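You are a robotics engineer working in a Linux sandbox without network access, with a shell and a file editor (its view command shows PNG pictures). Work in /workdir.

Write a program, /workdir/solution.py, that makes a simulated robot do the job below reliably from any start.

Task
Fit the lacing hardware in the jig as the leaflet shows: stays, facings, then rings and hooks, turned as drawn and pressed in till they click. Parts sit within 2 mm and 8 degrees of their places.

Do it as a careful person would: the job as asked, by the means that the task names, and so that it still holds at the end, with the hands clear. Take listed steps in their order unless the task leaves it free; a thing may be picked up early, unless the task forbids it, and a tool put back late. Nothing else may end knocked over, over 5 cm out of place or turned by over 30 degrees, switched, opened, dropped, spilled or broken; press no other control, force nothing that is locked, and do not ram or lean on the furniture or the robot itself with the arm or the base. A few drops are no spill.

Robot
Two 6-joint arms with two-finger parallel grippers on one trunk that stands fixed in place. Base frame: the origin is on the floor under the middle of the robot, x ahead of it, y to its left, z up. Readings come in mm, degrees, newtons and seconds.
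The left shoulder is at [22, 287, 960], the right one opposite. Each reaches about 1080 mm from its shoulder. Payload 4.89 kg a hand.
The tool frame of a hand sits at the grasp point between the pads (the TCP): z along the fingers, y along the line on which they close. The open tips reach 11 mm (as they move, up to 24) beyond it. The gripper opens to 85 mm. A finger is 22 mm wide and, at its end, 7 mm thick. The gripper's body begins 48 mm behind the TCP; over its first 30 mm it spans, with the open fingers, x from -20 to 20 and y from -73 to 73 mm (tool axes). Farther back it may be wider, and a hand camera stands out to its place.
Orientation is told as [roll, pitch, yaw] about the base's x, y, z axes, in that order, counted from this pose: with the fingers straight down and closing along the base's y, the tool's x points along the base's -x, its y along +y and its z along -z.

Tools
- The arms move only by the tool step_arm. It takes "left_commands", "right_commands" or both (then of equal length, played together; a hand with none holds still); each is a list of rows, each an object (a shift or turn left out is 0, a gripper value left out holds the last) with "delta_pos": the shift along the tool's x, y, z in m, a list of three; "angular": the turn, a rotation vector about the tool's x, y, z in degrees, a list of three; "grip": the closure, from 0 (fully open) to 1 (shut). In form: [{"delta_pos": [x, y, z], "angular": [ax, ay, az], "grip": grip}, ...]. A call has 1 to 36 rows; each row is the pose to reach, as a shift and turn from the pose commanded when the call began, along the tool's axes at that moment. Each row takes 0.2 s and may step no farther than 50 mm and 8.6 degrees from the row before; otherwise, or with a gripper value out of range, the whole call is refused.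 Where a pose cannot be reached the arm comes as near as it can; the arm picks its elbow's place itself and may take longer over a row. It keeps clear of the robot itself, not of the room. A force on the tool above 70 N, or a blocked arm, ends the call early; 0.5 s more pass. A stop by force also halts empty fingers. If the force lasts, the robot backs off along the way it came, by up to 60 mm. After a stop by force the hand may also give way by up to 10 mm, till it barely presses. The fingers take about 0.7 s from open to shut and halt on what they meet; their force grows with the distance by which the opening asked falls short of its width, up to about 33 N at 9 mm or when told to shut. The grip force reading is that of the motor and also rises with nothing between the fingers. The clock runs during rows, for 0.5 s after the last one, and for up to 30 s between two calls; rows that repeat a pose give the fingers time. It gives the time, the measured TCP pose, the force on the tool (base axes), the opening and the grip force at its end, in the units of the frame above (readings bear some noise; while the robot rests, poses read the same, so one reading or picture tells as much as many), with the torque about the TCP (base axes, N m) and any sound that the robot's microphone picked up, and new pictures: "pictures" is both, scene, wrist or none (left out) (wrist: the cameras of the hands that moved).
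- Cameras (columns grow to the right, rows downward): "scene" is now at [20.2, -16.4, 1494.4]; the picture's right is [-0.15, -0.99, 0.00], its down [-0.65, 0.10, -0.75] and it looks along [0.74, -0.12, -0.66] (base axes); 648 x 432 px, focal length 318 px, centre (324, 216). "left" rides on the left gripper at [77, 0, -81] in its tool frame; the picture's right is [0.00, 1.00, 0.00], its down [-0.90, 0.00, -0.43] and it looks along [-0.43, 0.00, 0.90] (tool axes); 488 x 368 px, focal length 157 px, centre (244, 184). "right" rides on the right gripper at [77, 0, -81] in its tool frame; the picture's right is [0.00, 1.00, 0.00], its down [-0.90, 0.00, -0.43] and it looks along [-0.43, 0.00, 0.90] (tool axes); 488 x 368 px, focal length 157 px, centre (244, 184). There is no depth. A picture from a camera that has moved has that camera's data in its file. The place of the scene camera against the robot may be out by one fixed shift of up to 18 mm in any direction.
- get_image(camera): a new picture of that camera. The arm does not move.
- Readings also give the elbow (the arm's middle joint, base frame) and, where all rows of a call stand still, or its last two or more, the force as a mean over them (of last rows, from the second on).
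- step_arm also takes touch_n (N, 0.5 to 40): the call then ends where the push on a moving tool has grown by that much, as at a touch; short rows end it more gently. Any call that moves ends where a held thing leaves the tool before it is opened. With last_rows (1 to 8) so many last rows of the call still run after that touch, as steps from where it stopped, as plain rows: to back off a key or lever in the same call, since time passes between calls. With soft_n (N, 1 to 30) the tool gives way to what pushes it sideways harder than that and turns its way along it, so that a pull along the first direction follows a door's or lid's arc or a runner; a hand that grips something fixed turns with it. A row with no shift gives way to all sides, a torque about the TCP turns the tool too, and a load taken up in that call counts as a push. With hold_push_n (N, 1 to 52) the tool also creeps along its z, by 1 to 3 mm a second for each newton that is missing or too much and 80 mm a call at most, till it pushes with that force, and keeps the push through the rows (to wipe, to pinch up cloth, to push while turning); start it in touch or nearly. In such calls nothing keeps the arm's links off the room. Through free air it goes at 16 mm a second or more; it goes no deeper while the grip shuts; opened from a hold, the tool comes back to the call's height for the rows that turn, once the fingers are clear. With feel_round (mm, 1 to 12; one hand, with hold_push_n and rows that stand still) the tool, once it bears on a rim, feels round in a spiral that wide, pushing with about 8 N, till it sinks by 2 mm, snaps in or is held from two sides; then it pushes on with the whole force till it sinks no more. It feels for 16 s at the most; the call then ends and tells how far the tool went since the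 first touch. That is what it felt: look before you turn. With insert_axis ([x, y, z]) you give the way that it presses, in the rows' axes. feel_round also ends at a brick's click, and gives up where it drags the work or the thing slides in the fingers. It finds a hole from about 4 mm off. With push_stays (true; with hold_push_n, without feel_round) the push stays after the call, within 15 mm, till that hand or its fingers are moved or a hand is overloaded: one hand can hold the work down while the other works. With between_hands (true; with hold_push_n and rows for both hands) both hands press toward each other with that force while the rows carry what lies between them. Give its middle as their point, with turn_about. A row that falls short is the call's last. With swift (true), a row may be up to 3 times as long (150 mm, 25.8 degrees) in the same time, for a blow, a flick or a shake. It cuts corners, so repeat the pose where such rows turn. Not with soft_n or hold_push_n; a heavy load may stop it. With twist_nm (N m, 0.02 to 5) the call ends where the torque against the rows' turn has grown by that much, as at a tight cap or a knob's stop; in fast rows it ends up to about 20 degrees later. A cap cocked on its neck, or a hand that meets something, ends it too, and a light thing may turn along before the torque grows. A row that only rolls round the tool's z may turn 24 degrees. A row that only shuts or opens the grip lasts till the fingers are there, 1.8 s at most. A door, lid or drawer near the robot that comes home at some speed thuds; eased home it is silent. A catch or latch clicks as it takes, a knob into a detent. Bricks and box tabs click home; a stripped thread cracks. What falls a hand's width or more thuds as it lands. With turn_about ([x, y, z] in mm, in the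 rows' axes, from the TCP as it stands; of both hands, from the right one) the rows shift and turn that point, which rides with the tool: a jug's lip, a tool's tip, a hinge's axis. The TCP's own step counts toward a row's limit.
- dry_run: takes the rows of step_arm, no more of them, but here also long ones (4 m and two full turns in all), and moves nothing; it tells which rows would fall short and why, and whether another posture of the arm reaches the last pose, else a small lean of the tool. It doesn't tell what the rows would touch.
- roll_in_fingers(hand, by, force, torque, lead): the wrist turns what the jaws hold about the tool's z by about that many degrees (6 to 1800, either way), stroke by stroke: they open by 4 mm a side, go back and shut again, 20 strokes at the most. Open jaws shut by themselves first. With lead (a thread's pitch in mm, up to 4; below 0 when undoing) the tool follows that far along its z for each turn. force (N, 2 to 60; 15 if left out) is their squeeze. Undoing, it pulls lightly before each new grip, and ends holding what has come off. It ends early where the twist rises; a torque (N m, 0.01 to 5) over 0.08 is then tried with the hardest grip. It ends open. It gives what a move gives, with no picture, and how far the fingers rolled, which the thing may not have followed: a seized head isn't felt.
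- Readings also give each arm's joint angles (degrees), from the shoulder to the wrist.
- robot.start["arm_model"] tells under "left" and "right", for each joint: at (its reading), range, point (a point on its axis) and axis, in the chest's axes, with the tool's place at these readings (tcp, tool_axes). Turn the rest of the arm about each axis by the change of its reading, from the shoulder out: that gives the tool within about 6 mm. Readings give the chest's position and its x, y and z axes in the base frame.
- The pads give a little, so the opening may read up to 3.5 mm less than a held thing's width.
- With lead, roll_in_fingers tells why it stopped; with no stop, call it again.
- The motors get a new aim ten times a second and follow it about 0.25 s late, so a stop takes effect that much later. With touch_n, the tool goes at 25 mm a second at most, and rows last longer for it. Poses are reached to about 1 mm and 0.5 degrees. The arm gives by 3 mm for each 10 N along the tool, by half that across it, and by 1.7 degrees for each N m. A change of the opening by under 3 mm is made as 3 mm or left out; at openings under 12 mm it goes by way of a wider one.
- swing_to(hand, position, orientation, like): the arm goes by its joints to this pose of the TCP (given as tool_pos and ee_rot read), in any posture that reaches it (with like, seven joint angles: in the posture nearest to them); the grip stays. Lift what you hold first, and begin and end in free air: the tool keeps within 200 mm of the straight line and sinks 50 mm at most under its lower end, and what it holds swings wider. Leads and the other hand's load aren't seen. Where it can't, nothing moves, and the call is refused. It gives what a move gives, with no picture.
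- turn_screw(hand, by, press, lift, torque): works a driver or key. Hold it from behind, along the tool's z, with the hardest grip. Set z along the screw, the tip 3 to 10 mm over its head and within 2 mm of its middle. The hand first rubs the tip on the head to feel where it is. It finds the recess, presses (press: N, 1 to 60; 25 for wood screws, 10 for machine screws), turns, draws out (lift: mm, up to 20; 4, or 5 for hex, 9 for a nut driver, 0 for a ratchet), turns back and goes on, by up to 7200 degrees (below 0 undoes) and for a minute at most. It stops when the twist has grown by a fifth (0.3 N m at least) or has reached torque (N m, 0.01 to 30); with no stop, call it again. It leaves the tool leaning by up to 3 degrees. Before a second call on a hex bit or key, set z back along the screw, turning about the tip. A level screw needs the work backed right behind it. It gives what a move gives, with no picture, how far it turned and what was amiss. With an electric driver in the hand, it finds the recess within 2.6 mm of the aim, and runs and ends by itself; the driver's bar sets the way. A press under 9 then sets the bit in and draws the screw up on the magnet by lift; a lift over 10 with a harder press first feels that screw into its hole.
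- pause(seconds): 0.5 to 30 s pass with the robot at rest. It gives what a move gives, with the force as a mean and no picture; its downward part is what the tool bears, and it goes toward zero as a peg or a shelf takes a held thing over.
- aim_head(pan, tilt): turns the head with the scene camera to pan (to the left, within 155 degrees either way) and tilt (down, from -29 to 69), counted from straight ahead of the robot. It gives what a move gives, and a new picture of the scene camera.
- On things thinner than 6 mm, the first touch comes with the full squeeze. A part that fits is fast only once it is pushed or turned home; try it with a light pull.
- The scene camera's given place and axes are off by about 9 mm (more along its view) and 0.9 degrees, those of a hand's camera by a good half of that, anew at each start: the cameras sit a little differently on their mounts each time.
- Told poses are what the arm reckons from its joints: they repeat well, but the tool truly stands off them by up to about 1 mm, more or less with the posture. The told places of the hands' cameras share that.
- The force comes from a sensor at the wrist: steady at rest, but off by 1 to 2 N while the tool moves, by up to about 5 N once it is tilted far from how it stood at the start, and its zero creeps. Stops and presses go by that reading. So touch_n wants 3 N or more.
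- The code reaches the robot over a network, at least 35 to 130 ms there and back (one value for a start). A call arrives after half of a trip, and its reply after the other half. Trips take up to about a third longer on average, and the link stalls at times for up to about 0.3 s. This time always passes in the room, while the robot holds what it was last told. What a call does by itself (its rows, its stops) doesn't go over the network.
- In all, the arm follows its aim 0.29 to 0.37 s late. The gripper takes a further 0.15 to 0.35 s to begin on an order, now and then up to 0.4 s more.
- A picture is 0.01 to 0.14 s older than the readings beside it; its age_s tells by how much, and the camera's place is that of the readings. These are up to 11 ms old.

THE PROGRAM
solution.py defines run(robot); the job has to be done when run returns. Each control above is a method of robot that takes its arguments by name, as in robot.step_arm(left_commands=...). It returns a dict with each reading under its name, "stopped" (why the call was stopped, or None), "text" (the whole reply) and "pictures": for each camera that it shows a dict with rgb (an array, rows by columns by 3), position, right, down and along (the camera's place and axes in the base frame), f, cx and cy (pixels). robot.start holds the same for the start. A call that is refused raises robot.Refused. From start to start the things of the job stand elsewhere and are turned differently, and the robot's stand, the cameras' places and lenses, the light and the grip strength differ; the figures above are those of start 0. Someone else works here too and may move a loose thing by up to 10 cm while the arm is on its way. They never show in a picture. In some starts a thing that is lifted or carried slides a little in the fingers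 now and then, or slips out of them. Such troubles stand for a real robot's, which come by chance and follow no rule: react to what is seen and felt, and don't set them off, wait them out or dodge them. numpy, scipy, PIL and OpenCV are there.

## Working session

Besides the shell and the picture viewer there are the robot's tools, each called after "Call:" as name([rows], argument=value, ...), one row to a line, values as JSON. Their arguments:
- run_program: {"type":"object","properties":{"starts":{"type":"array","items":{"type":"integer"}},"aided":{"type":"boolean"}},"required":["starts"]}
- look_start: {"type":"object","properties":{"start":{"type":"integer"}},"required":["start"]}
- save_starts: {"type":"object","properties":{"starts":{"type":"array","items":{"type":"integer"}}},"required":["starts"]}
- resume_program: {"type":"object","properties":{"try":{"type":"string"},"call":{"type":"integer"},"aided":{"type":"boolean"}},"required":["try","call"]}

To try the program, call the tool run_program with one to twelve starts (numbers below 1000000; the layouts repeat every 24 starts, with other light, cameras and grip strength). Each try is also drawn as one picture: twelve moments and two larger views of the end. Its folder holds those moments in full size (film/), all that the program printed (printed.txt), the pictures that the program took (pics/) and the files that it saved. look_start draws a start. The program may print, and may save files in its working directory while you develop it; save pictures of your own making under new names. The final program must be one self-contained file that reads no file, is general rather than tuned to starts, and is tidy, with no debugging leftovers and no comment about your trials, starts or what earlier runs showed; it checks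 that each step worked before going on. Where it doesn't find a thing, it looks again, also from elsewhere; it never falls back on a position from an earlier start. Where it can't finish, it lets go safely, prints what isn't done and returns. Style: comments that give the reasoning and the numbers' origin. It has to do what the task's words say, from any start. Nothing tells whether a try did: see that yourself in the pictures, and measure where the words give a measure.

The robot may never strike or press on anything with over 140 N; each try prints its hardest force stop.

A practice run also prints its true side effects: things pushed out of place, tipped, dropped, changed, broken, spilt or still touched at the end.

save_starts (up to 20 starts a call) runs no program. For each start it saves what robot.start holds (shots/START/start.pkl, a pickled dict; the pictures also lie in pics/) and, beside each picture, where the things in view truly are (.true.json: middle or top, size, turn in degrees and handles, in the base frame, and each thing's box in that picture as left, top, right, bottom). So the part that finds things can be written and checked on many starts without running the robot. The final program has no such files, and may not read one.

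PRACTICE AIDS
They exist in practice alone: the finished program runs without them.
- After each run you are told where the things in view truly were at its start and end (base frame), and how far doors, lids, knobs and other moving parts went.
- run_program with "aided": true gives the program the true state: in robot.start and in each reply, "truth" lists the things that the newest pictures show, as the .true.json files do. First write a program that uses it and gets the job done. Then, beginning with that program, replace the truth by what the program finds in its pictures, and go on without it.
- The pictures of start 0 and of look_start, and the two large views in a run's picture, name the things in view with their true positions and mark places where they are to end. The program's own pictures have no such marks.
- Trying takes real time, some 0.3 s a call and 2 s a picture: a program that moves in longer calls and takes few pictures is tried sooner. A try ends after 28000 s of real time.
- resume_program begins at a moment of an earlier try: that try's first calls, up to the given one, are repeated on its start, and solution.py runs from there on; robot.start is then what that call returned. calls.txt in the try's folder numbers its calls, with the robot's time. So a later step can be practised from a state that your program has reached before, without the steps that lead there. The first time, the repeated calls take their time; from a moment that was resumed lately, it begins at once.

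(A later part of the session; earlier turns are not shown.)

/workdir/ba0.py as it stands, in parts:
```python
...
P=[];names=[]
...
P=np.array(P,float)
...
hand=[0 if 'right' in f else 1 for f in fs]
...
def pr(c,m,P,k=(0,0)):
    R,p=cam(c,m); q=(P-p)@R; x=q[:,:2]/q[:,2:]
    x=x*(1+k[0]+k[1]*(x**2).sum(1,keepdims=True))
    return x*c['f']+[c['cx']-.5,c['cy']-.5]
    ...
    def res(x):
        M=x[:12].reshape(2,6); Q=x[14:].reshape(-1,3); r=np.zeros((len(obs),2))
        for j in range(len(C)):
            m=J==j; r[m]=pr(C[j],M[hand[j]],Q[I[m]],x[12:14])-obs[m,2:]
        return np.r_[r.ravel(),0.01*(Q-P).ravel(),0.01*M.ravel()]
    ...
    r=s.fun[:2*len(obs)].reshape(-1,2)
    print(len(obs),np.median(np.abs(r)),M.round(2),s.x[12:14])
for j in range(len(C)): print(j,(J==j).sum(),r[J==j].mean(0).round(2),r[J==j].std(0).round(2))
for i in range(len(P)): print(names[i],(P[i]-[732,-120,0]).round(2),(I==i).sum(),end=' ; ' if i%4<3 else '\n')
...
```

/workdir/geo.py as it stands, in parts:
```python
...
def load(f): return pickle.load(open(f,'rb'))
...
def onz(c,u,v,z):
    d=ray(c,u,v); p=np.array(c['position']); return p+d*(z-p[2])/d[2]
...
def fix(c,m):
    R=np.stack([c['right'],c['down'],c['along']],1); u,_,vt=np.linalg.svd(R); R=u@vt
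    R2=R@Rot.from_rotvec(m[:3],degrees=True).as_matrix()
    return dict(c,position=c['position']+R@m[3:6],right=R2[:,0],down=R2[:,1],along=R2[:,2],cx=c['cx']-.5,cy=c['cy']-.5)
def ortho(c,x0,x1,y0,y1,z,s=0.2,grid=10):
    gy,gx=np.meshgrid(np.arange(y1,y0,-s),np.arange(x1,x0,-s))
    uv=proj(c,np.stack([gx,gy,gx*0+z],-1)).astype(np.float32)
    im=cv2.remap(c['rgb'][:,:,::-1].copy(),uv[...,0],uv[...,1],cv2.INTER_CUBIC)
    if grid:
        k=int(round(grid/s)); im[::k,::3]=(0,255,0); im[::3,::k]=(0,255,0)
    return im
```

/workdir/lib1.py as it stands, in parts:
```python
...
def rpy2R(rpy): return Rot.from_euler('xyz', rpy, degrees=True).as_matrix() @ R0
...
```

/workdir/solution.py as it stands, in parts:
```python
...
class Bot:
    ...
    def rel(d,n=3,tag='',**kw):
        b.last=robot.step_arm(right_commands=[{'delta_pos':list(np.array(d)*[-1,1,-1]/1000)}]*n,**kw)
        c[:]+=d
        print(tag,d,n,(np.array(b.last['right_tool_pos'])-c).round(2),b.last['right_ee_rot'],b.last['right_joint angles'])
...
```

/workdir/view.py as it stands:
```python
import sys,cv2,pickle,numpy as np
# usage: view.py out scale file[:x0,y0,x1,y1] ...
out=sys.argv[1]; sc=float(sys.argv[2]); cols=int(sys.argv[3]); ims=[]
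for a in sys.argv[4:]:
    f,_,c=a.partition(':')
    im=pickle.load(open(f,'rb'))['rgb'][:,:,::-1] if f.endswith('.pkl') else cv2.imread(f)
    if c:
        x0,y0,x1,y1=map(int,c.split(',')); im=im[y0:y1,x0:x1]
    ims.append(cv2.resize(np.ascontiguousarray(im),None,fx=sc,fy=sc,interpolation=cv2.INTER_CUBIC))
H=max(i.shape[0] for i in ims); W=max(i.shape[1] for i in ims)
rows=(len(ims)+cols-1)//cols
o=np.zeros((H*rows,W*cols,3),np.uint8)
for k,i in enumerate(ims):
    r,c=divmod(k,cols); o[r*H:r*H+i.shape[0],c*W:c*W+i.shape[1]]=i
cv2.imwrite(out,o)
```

View /workdir/tmp/a.png

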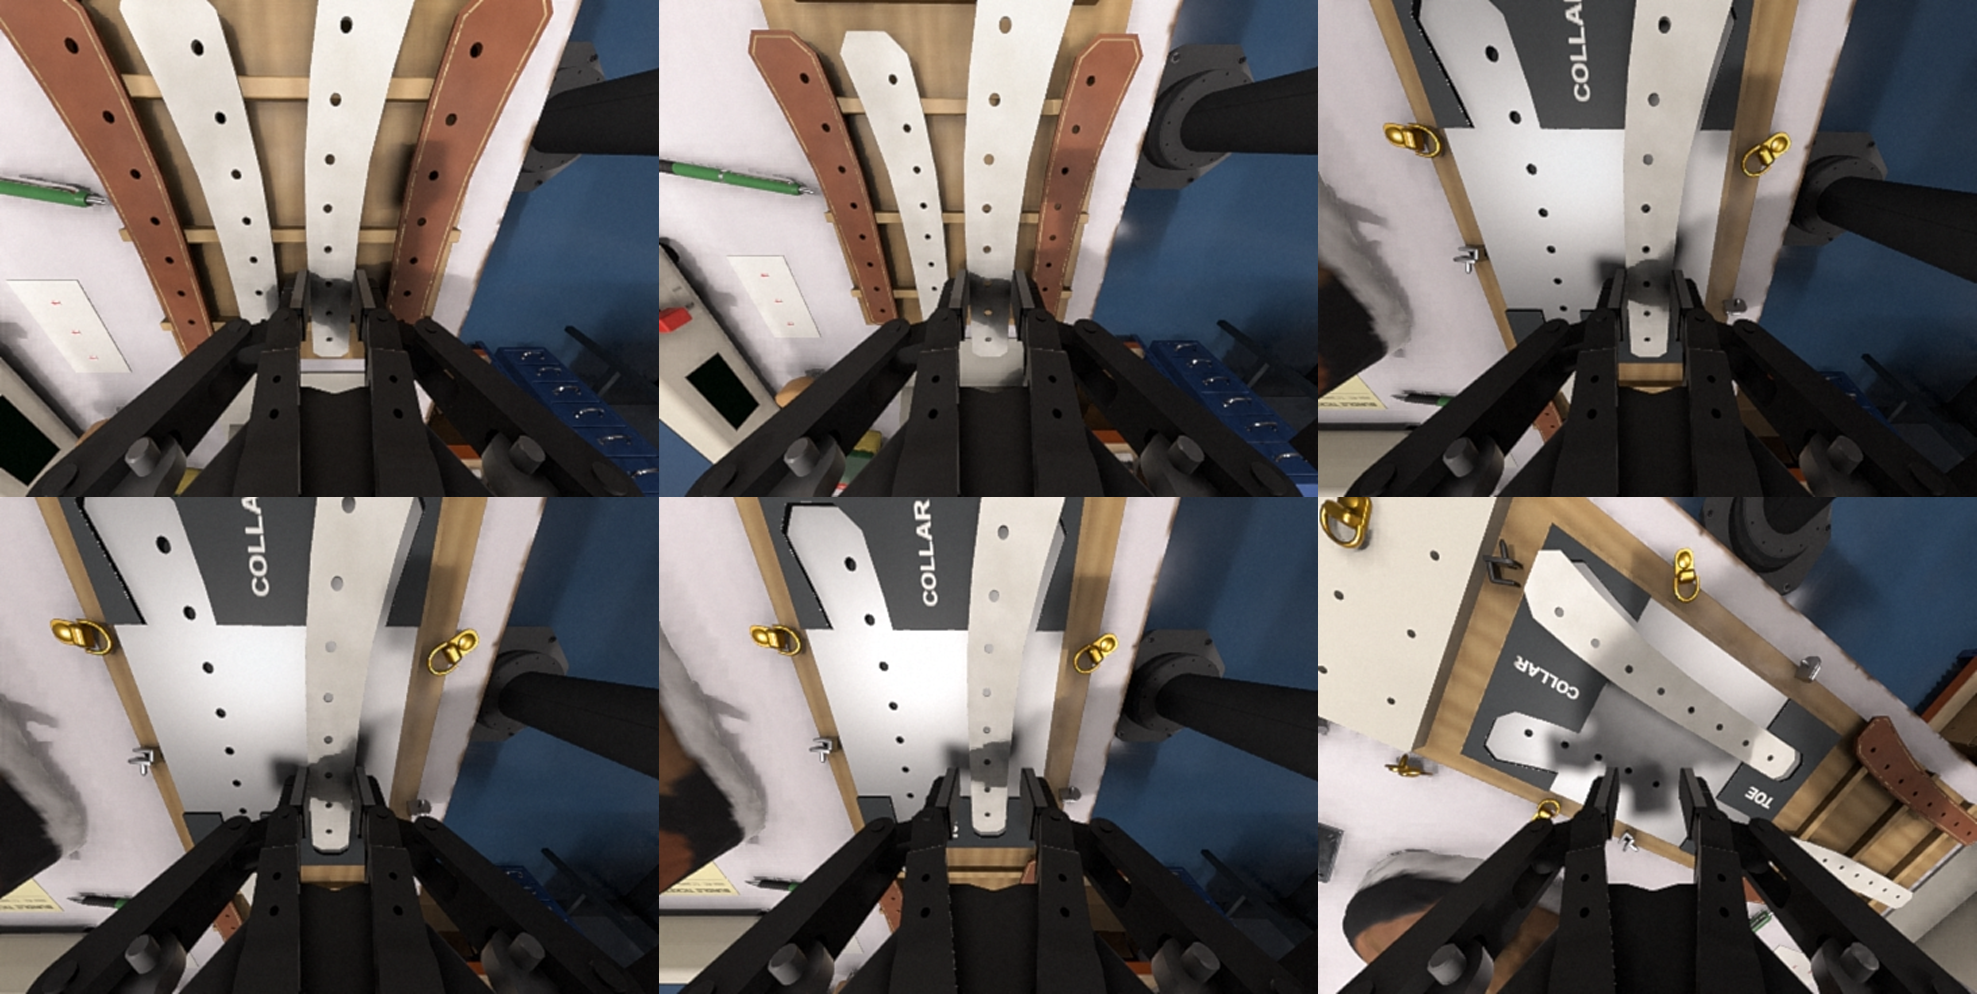

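```bash
cd /workdir
python3 -c "
from geo import *
import glob
M=load('tmp/M0.pkl'); fs=sorted(glob.glob('runs/006_start0/snap_*'))
def g(i,u,v,z): return (onz(fix(load(fs[i]),M[0 if i<12 else 1]),u,v,z)-[732,-120,0]).round(1)
a=ortho(fix(load(fs[0]),M[0]),732-110,732+110,-120-320,-120-100,779,0.25)
b=ortho(fix(load(fs[10]),M[0]),732-160,732-50,-120-130,-120+130,768,0.25)
c=ortho(fix(load(fs[3]),M[0]),732-110,732+110,-120-200,-120-100,772,0.25)
o=np.zeros((880+440,1300,3),np.uint8); o[:880,:880]=a; o[880:,:1040]=b; o[:880,900:]=c
cv2.imwrite('tmp/a.png',o)
"; python3 view.py tmp/b.png 5 1 runs/006_start0/snap_011_right.pkl:0,90,300,220 runs/006_start0/snap_019_left.pkl:0,130,300,240
```

```text
(no output)
```

View /workdir/tmp/a.png

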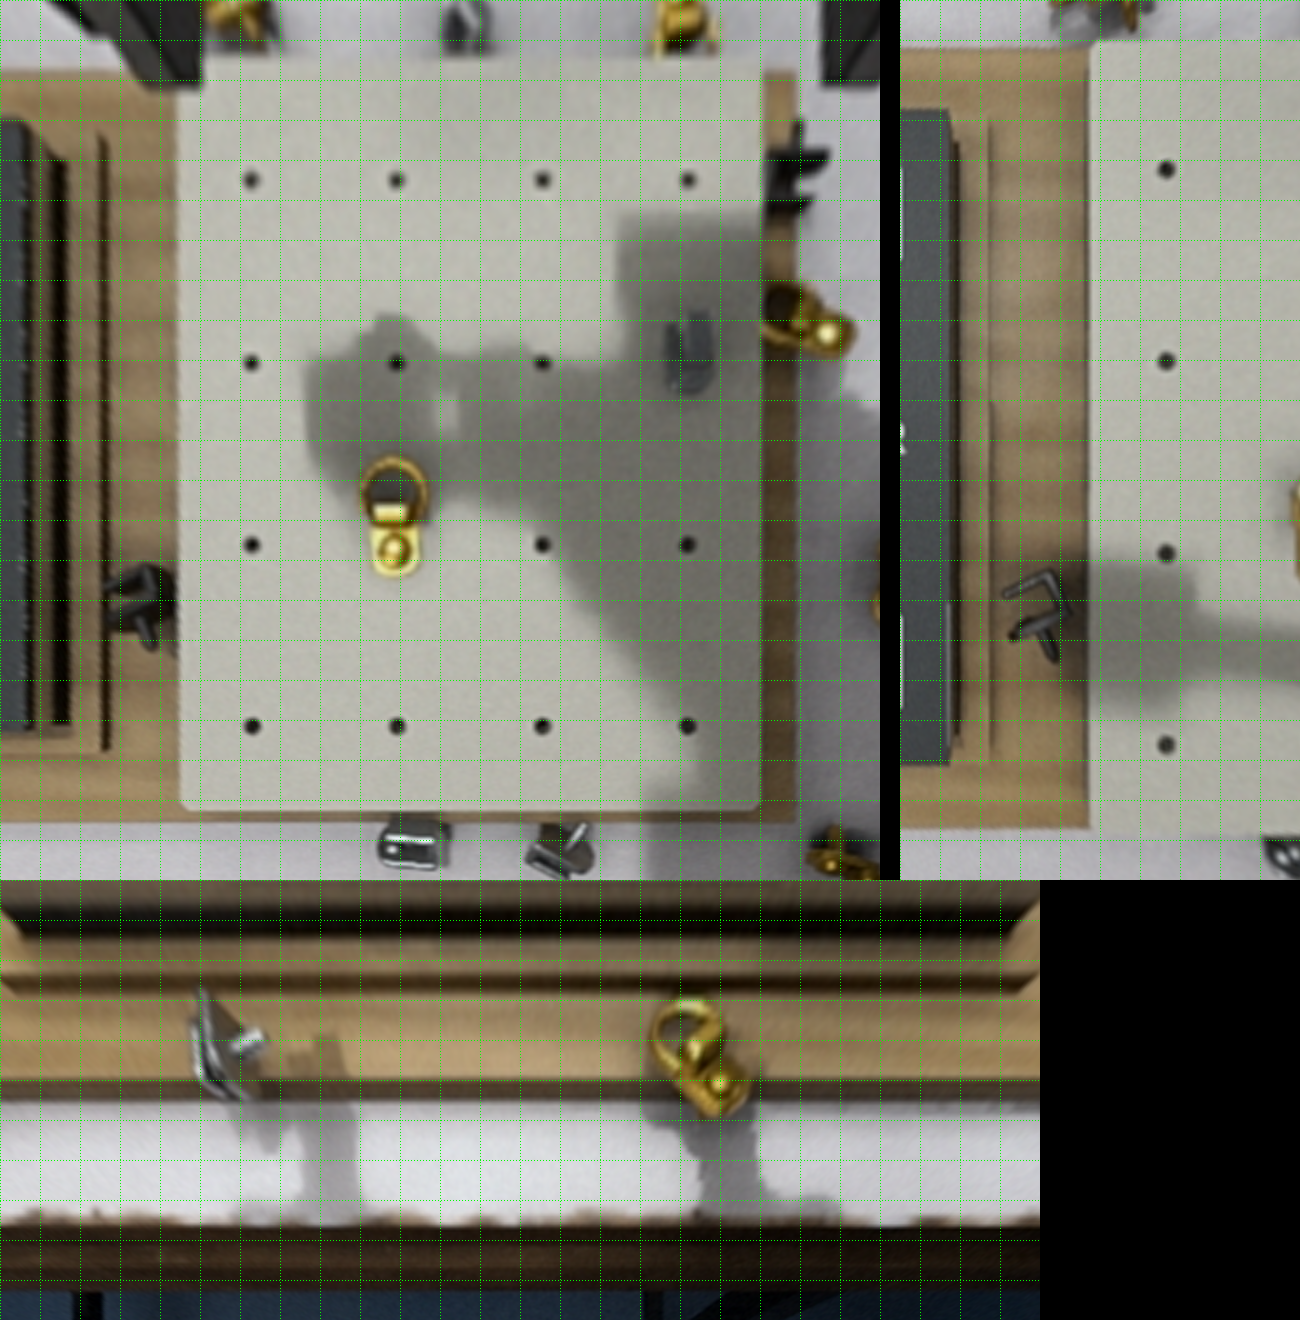

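View /workdir/tmp/b.png

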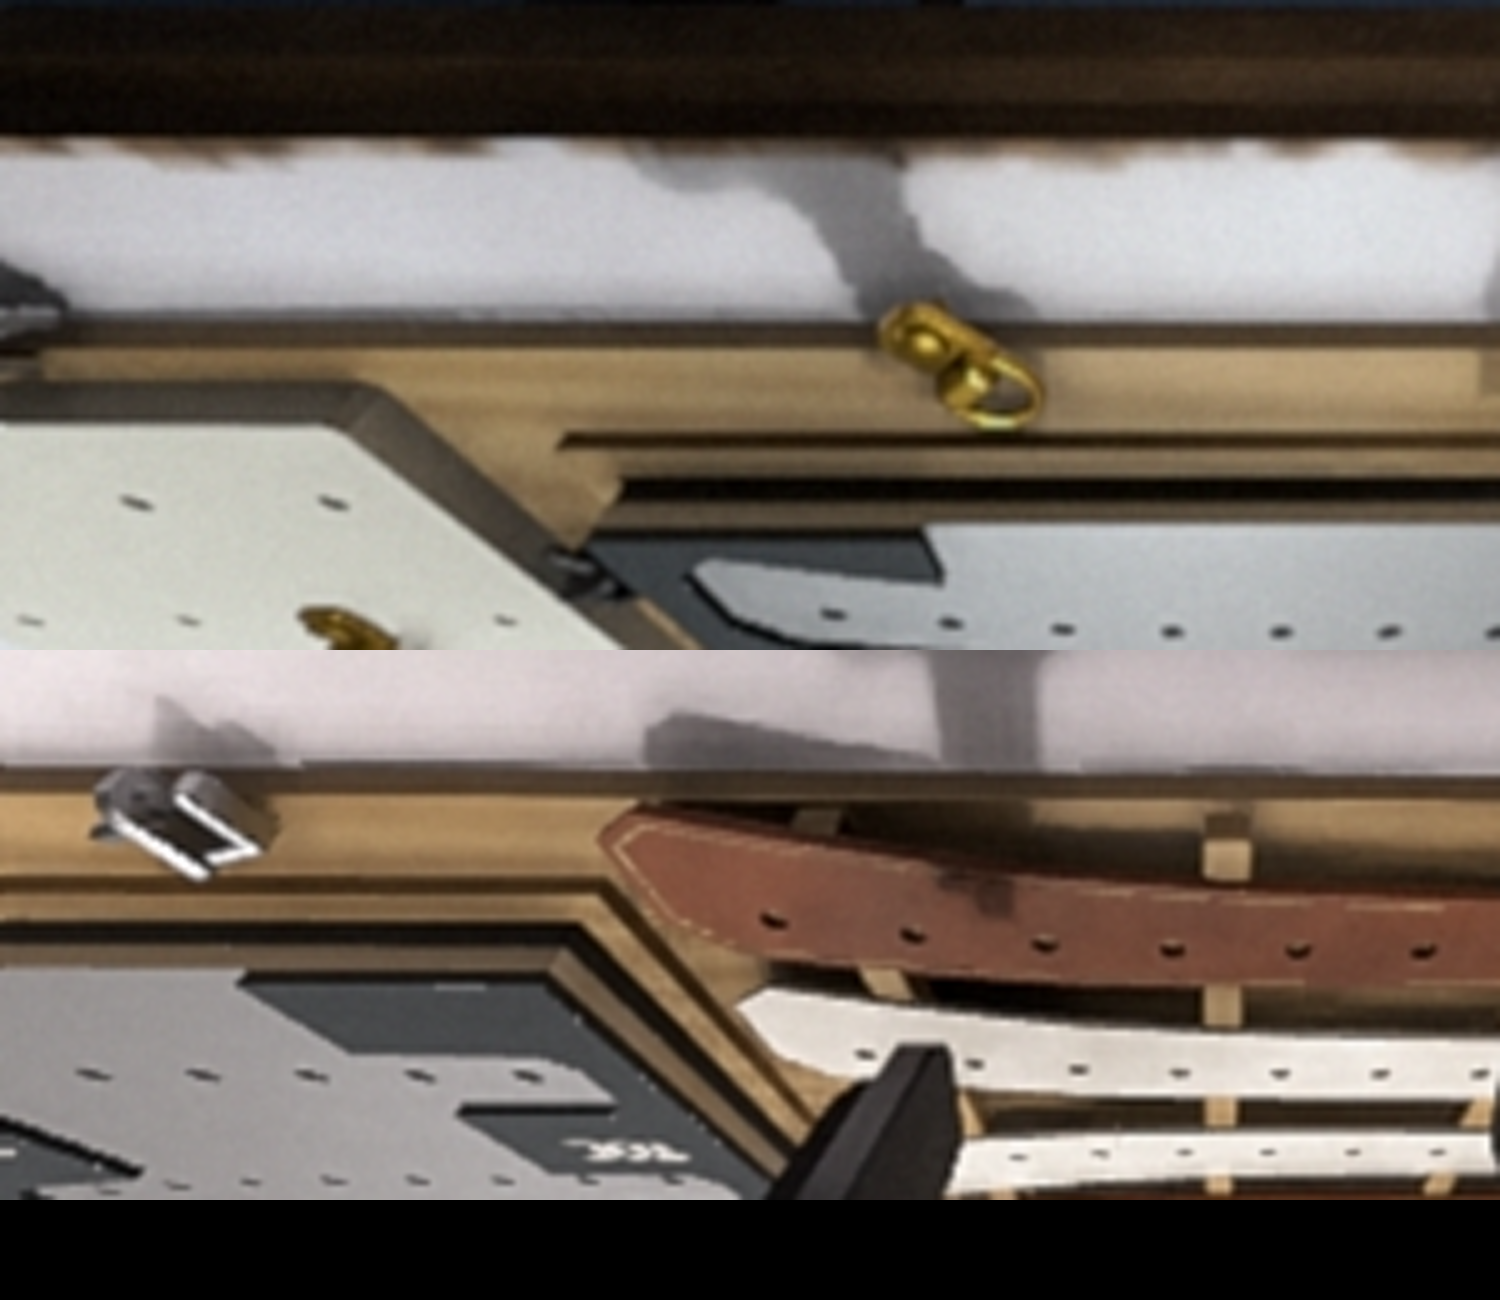

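```bash
cd /workdir
python3 -c "
from geo import *
from lib1 import *
import glob
for h in ('left','right'):
  o=[]
  for f in sorted(glob.glob(f'runs/00[678]_start0/snap_*{h}.pkl')):
    c=load(f); r=c['read']; R=rpy2R(r[h+'_ee_rot']); p=np.array(r[h+'_tool_pos'])
    C=np.stack([c['right'],c['down'],c['along']],1)
    o.append(np.r_[R.T@(c['position']-p),Rot.from_matrix(R.T@C).as_euler('ZXY',degrees=True),c['age_s']])
  o=np.array(o); print(h,o.mean(0).round(2),o.std(0).round(2)); print(o[:5].round(2))
for i in range(6):
  s=load(f'shots/{i}/start.pkl')
  for h in ('left','right'):
    c=s['pictures'][h]; R=rpy2R(s[h+'_ee_rot']); p=np.array(s[h+'_tool_pos']); C=np.stack([c['right'],c['down'],c['along']],1)
    print(i,h,np.r_[R.T@(c['position']-p),Rot.from_matrix(R.T@C).as_euler('ZXY',degrees=True)].round(2))
ims=[cv2.resize(load(f'shots/{i}/start.pkl')['pictures']['scene']['rgb'][:,:,::-1].copy(),None,fx=.75,fy=.75,interpolation=cv2.INTER_AREA) for i in range(12)]
cv2.imwrite('tmp/a.png',np.vstack([np.hstack(ims[k:k+4]) for k in (0,4,8)]))
"
```

```text
left [ 7.654e+01 -7.000e-02 -8.125e+01  8.997e+01 -2.552e+01 -3.000e-02
  1.300e-01] [0.39 0.6  0.35 0.08 0.08 0.1  0.01]
[[ 7.620e+01  8.300e-01 -8.110e+01  9.002e+01 -2.563e+01  8.000e-02
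   1.100e-01]
 [ 7.611e+01 -6.100e-01 -8.144e+01  8.994e+01 -2.550e+01 -1.000e-01
   1.300e-01]
 [ 7.651e+01 -7.700e-01 -8.114e+01  8.995e+01 -2.551e+01 -8.000e-02
   1.400e-01]
 [ 7.733e+01  2.500e-01 -8.071e+01  8.992e+01 -2.546e+01  9.000e-02
   1.200e-01]
 [ 7.625e+01  4.500e-01 -8.134e+01  9.000e+01 -2.568e+01  8.000e-02
   1.300e-01]]
right [ 7.695e+01  4.000e-02 -8.207e+01  8.996e+01 -2.554e+01 -2.000e-02
  1.200e-01] [0.22 0.27 0.22 0.04 0.06 0.11 0.01]
[[ 7.714e+01  1.900e-01 -8.207e+01  9.003e+01 -2.561e+01  1.100e-01
   1.400e-01]
 [ 7.695e+01  3.400e-01 -8.213e+01  8.999e+01 -2.562e+01  2.000e-02
   1.100e-01]
 [ 7.701e+01 -3.300e-01 -8.224e+01  8.997e+01 -2.552e+01  1.600e-01
   1.100e-01]
 [ 7.700e+01 -4.900e-01 -8.200e+01  8.993e+01 -2.546e+01  7.000e-02
   1.100e-01]
 [ 7.686e+01 -1.600e-01 -8.203e+01  9.006e+01 -2.543e+01  1.500e-01
   1.400e-01]]
0 left [ 7.580e+01  6.300e-01 -8.090e+01  9.005e+01 -2.561e+01  9.000e-02]
0 right [ 7.710e+01 -7.000e-02 -8.200e+01  8.999e+01 -2.564e+01  4.000e-02]
1 left [ 7.570e+01  7.000e-02 -8.080e+01  8.979e+01 -2.543e+01 -1.100e-01]
1 right [ 77.5    0.5  -82.2   89.87 -25.5   -0.1 ]
2 left [ 7.754e+01  1.230e+00 -8.107e+01  9.007e+01 -2.553e+01  2.000e-02]
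2 right [ 7.700e+01 -2.300e-01 -8.210e+01  9.000e+01 -2.547e+01 -3.000e-02]
3 left [ 7.586e+01 -3.700e-01 -8.123e+01  9.006e+01 -2.539e+01 -1.000e-02]
3 right [ 7.690e+01  1.100e-01 -8.180e+01  9.007e+01 -2.547e+01  3.000e-02]
4 left [ 76.5   -1.43 -81.    89.98 -25.53  -0.09]
4 right [ 7.680e+01  3.600e-01 -8.210e+01  9.007e+01 -2.556e+01 -4.000e-02]
5 left [ 7.740e+01 -1.200e+00 -8.110e+01  8.997e+01 -2.541e+01  8.000e-02]
5 right [ 7.670e+01  4.000e-01 -8.240e+01  8.997e+01 -2.537e+01  7.000e-02]
```

View /workdir/tmp/a.png

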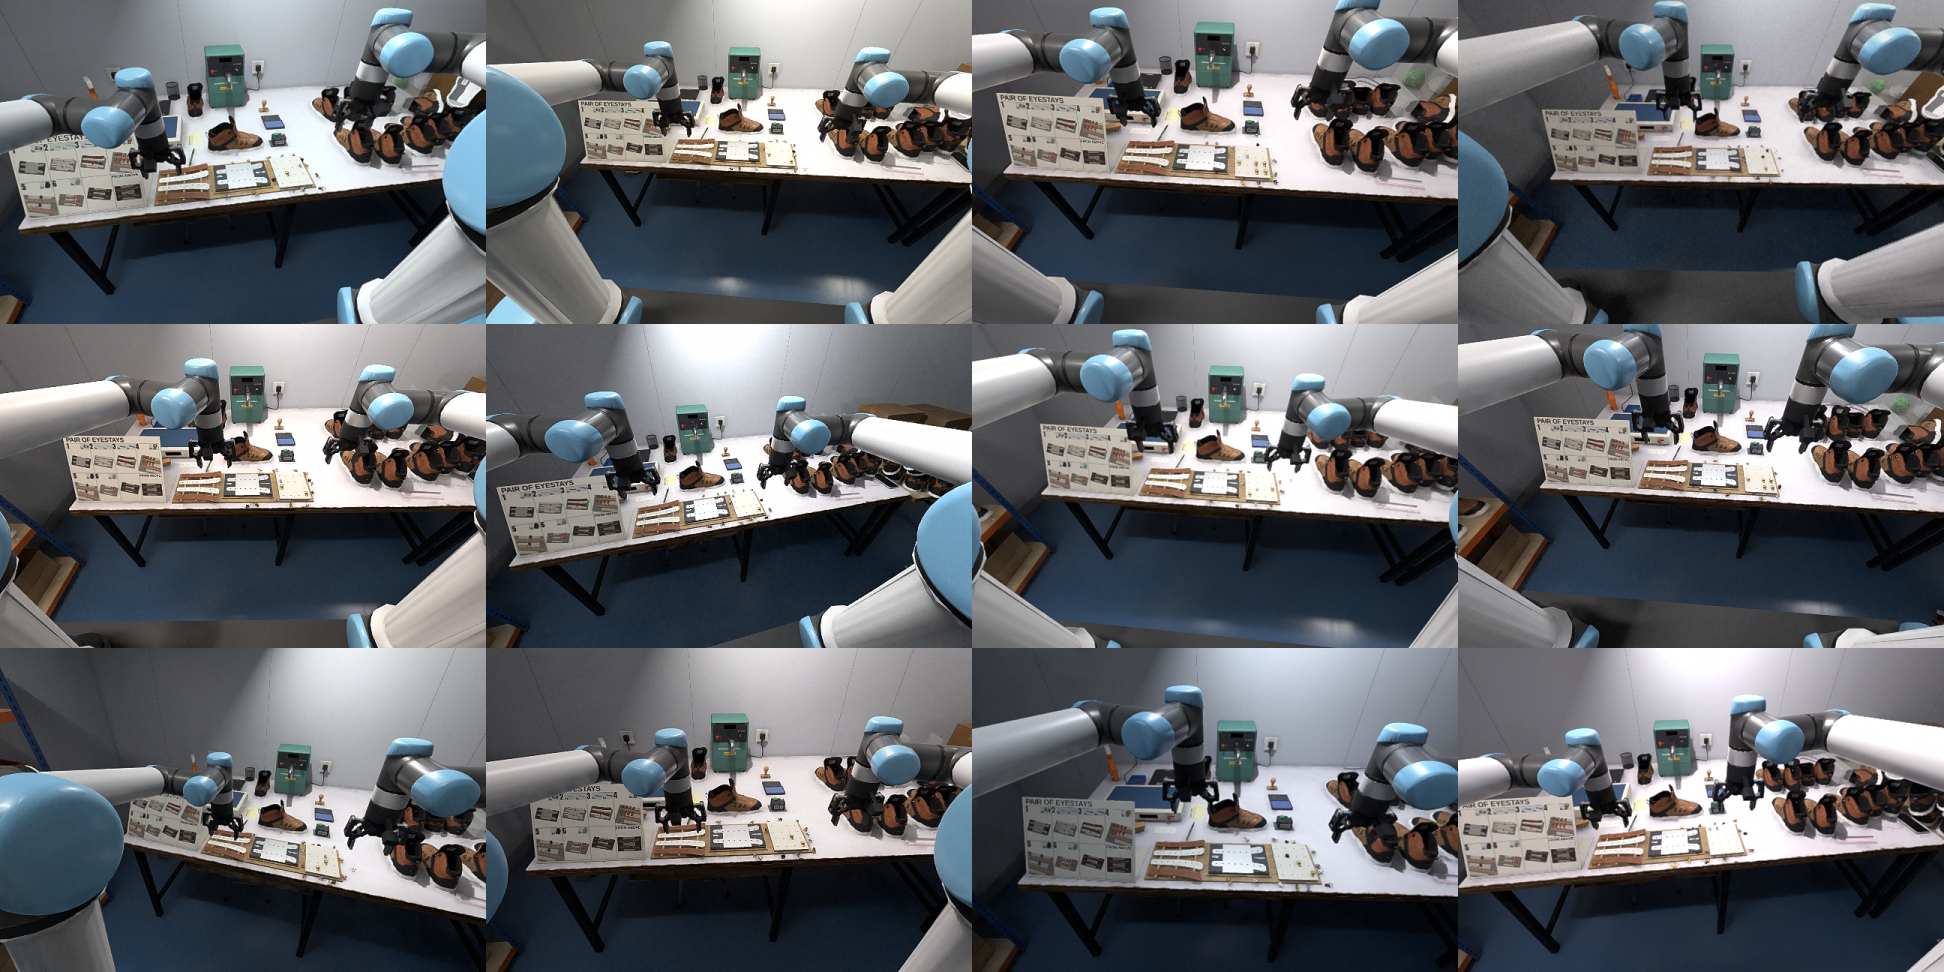

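```bash
cd /workdir; cat > ba1.py <<'EOF'
exec(open('ba0.py').read().split("for j in range(len(C)): print")[0].replace("print(len(obs)","(len(obs)"))
MOUNT=np.array([[0,-.9026,-.4305],[1,0,0],[0,-.4305,.9026]])
import copy
for mode in ('cam','tool','campos_toolrot','toolpos_camrot'):
    C2=[]
    for c,h in zip(C,hand):
        h=['right','left'][h]; r=c['read']; R=rpy2R(r[h+'_ee_rot']); p=np.array(r[h+'_tool_pos']); d=dict(c)
        if mode in('tool','toolpos_camrot'): d['position']=p+R@[77,0,-81]
        if mode in('tool','campos_toolrot'): K=R@MOUNT; d['right'],d['down'],d['along']=K.T
        C2.append(d)
    def res(x):
        M=x[:12].reshape(2,6); Q=x[15:].reshape(-1,3); r=np.zeros((len(obs),2))
        for j in range(len(C)):
            m=J==j; r[m]=pr(C2[j],M[hand[j]],Q[I[m]]+hand[j]*x[12:15])-obs[m,2:]
        return np.r_[r.ravel(),0.01*(Q-P).ravel(),0.01*M.ravel()]
    s=least_squares(res,np.r_[M.ravel(),0,0,0,P.ravel()],loss='soft_l1',f_scale=0.3,x_scale='jac')
    r=s.fun[:2*len(obs)].reshape(-1,2)
    print(mode,np.median(np.abs(r)).round(3),np.array([np.linalg.norm(r[J==j].mean(0)) for j in range(20)]).round(2),s.x[:15].round(2))
EOF
python3 ba1.py
```

```text
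cam 0.113 [0.45 0.37 0.29 0.12 0.16 0.24 0.22 0.25 0.05 0.11 0.12 0.33 0.05 0.07
 0.37 0.27 0.08 0.19 0.06 0.18] [-0.33 -0.15 -0.21 -1.49 -5.52  0.91 -0.16  0.37 -0.25 -2.2   2.56 -8.44
  1.21 -0.06 -1.48]
tool 0.106 [0.44 0.2  0.23 0.21 0.59 0.38 0.2  0.33 0.05 0.21 0.21 0.21 0.12 0.04
 0.16 0.09 0.1  0.22 0.03 0.3 ] [-0.28 -0.06 -0.22 -1.83 -5.43  1.54 -0.36  0.46 -0.21 -2.42  2.3  -8.63
  0.28 -0.17  0.19]
campos_toolrot 0.123 [0.38 0.32 0.4  0.18 0.21 0.3  0.22 0.34 0.13 0.23 0.11 0.21 0.06 0.11
 0.36 0.17 0.16 0.25 0.08 0.17] [-0.34 -0.08 -0.25 -1.66 -5.74  1.31 -0.31  0.38 -0.26 -2.07  2.19 -8.65
  1.25  0.18 -0.84]
toolpos_camrot 0.109 [0.5  0.23 0.14 0.15 0.5  0.34 0.31 0.31 0.17 0.08 0.2  0.32 0.14 0.03
 0.16 0.17 0.06 0.18 0.05 0.2 ] [-0.29 -0.15 -0.18 -1.63 -5.25  1.09 -0.2   0.45 -0.21 -2.56  2.69 -8.45
  0.29 -0.4  -0.46]
```

```bash
cd /workdir; ls -la; cat lib1.py
```

```text
total 64
drwxr-xr-x  7 agent agent 4096 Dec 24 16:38 .
drwxr-xr-x 22 root  root  4096 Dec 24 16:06 ..
-rw-r--r--  1 agent agent 3203 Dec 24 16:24 ba0.py
-rw-r--r--  1 agent agent 1126 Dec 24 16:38 ba1.py
-rw-r--r--  1 agent agent 1385 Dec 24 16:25 geo.py
-rw-r--r--  1 agent agent 1681 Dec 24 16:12 lib0.py
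-rw-r--r--  1 agent agent 3439 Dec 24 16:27 lib1.py
drwxr-xr-x  2 agent agent 4096 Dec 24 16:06 pics
drwxr-xr-x  8 agent agent 4096 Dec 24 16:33 runs
drwxr-xr-x 17 agent agent 4096 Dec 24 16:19 shots
-rw-r--r--  1 agent agent 4803 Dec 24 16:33 solution.py
drwxr-xr-x  3 agent agent 4096 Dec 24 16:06 start0
drwxr-xr-x  2 agent agent 4096 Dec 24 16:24 tmp
-rw-r--r--  1 agent agent  711 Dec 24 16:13 view.py
import numpy as np, cv2, pickle, os, time
from scipy.spatial.transform import Rotation as Rot
R0 = np.diag([-1.,1.,-1.])
def rpy2R(rpy): return Rot.from_euler('xyz', rpy, degrees=True).as_matrix() @ R0
def R2rpy(R): return Rot.from_matrix(R @ R0.T).as_euler('xyz', degrees=True)
def unit(v): v=np.asarray(v,float); return v/np.linalg.norm(v,axis=-1,keepdims=True)
def dot(a,b): return (a*b).sum(-1)
def wrist(h,p,z):
    m=np.array([1,1 if h=='left' else -1,1.]); z=z*m
    W=p*m-242*z-[60,420,960]
    psi=np.arctan2(W[...,1],W[...,0])+np.arcsin(134/np.hypot(W[...,0],W[...,1]))
    er=np.stack([np.cos(psi),np.sin(psi),0*psi],-1); a=np.cross([0,0,1.],er)
    return W,psi,er,a,unit(np.cross(z,a)),z,m
def ik(h,p,R):
    W,psi,er,a,u,z,m=wrist(h,p,R[...,2]); x=R[...,0]*m
    V=W-100*u; r,hh=dot(V,er),V[...,2]; L=np.hypot(r,hh)
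    q3=np.arccos(np.clip((L*L-425**2-392**2)/(2*425*392),-1,1))
    q2=np.arctan2(r,hh)-np.arctan2(392*np.sin(q3),425+392*np.cos(q3))
    q4=q2+q3+np.arctan2(u[...,2],dot(u,er)); q5=np.arccos(-dot(z,a))
    q6=np.arctan2(dot(x,np.cross(z,u)),-dot(x,u))
    return np.degrees(np.stack([-psi,q2,q3,q4,q5,q6],-1)),L
def frame(h,p,z,q6):
    W,psi,er,a,u,zm,m=wrist(h,p,z); q=np.radians(q6)
    x=(-u*np.cos(q)+np.cross(zm,u)*np.sin(q))*m
    return np.stack([x,np.cross(z,x),z],-1)
class Bot:
    def __init__(s, robot):
        s.r = robot; s.last = robot.start; s.n=0
    def pose(s,h): return np.array(s.last[h+'_tool_pos'],float), rpy2R(s.last[h+'_ee_rot'])
    def path(s,h,p,R,step=45,astep=8):
        p0,Ra=s.pose(h); p=np.array(p,float)
        a,b=ik(h,p0,Ra)[0][5],ik(h,p,R)[0][5]
        n=max(1,int(np.ceil(np.linalg.norm(p-p0)/step)))
        while True:
            out=[]; prev=Ra; ok=True
            for t in np.arange(1,n+1)/n:
                q=p0+(p-p0)*t; Rt=frame(h,q,unit(Ra[:,2]*(1-t)+R[:,2]*t),a+(b-a)*t)
                ok&=np.degrees(Rot.from_matrix(prev.T@Rt).magnitude())<astep; prev=Rt
                out.append((q,Rt))
            if ok: return out
            n+=1+n//4
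    def move(s,h,p,R=None,grip=None,step=45,astep=8,extra=2,**kw):
        if R is None: R=s.pose(h)[1]
        while True:
            p0,Ra = s.pose(h); P=s.path(h,p,R,step,astep); done=len(P)+extra<=36
            P=P+[P[-1]]*extra if done else P[:30]
            rows=[]
            for q,Rt in P:
                row={'delta_pos':list(Ra.T@(q-p0)/1000),'angular':list(Rot.from_matrix(Ra.T@Rt).as_rotvec(degrees=True))}
                if grip is not None: row['grip']=grip
                rows.append(row)
            s.last = s.r.step_arm(**{h+'_commands':rows},**kw)
            if s.last['stopped']: print('stopped',s.last['stopped']); break
            if done: break
        return s.last
    def grip(s,h,g,n=1):
        s.last=s.r.step_arm(**{h+'_commands':[{'grip':g}]*n}); s.show(h,'grip')
    def show(s,h,t=''):
        r=s.last; print(t,r['time'],r[h+'_tool_pos'],r[h+'_ee_rot'],'F',r[h+'_force'],r[h+'_torque'],'w',r[h+'_width'],r[h+'_grasp_force'],{k:v for k,v in r.items() if not k.startswith(('left','right','chest','head','time','text','pictures','truth','stopped'))})
    def snap(s,cam,name=None):
        r = s.r.get_image(camera=cam)
        d = dict(r['pictures'][cam]); d['truth']=r.get('truth'); d['read']={k:v for k,v in s.last.items() if k not in('pictures','text','truth')}
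        s.n+=1
        pickle.dump(d,open(f'snap_{s.n:03d}_{name or cam}.pkl','wb'))
        return d
```

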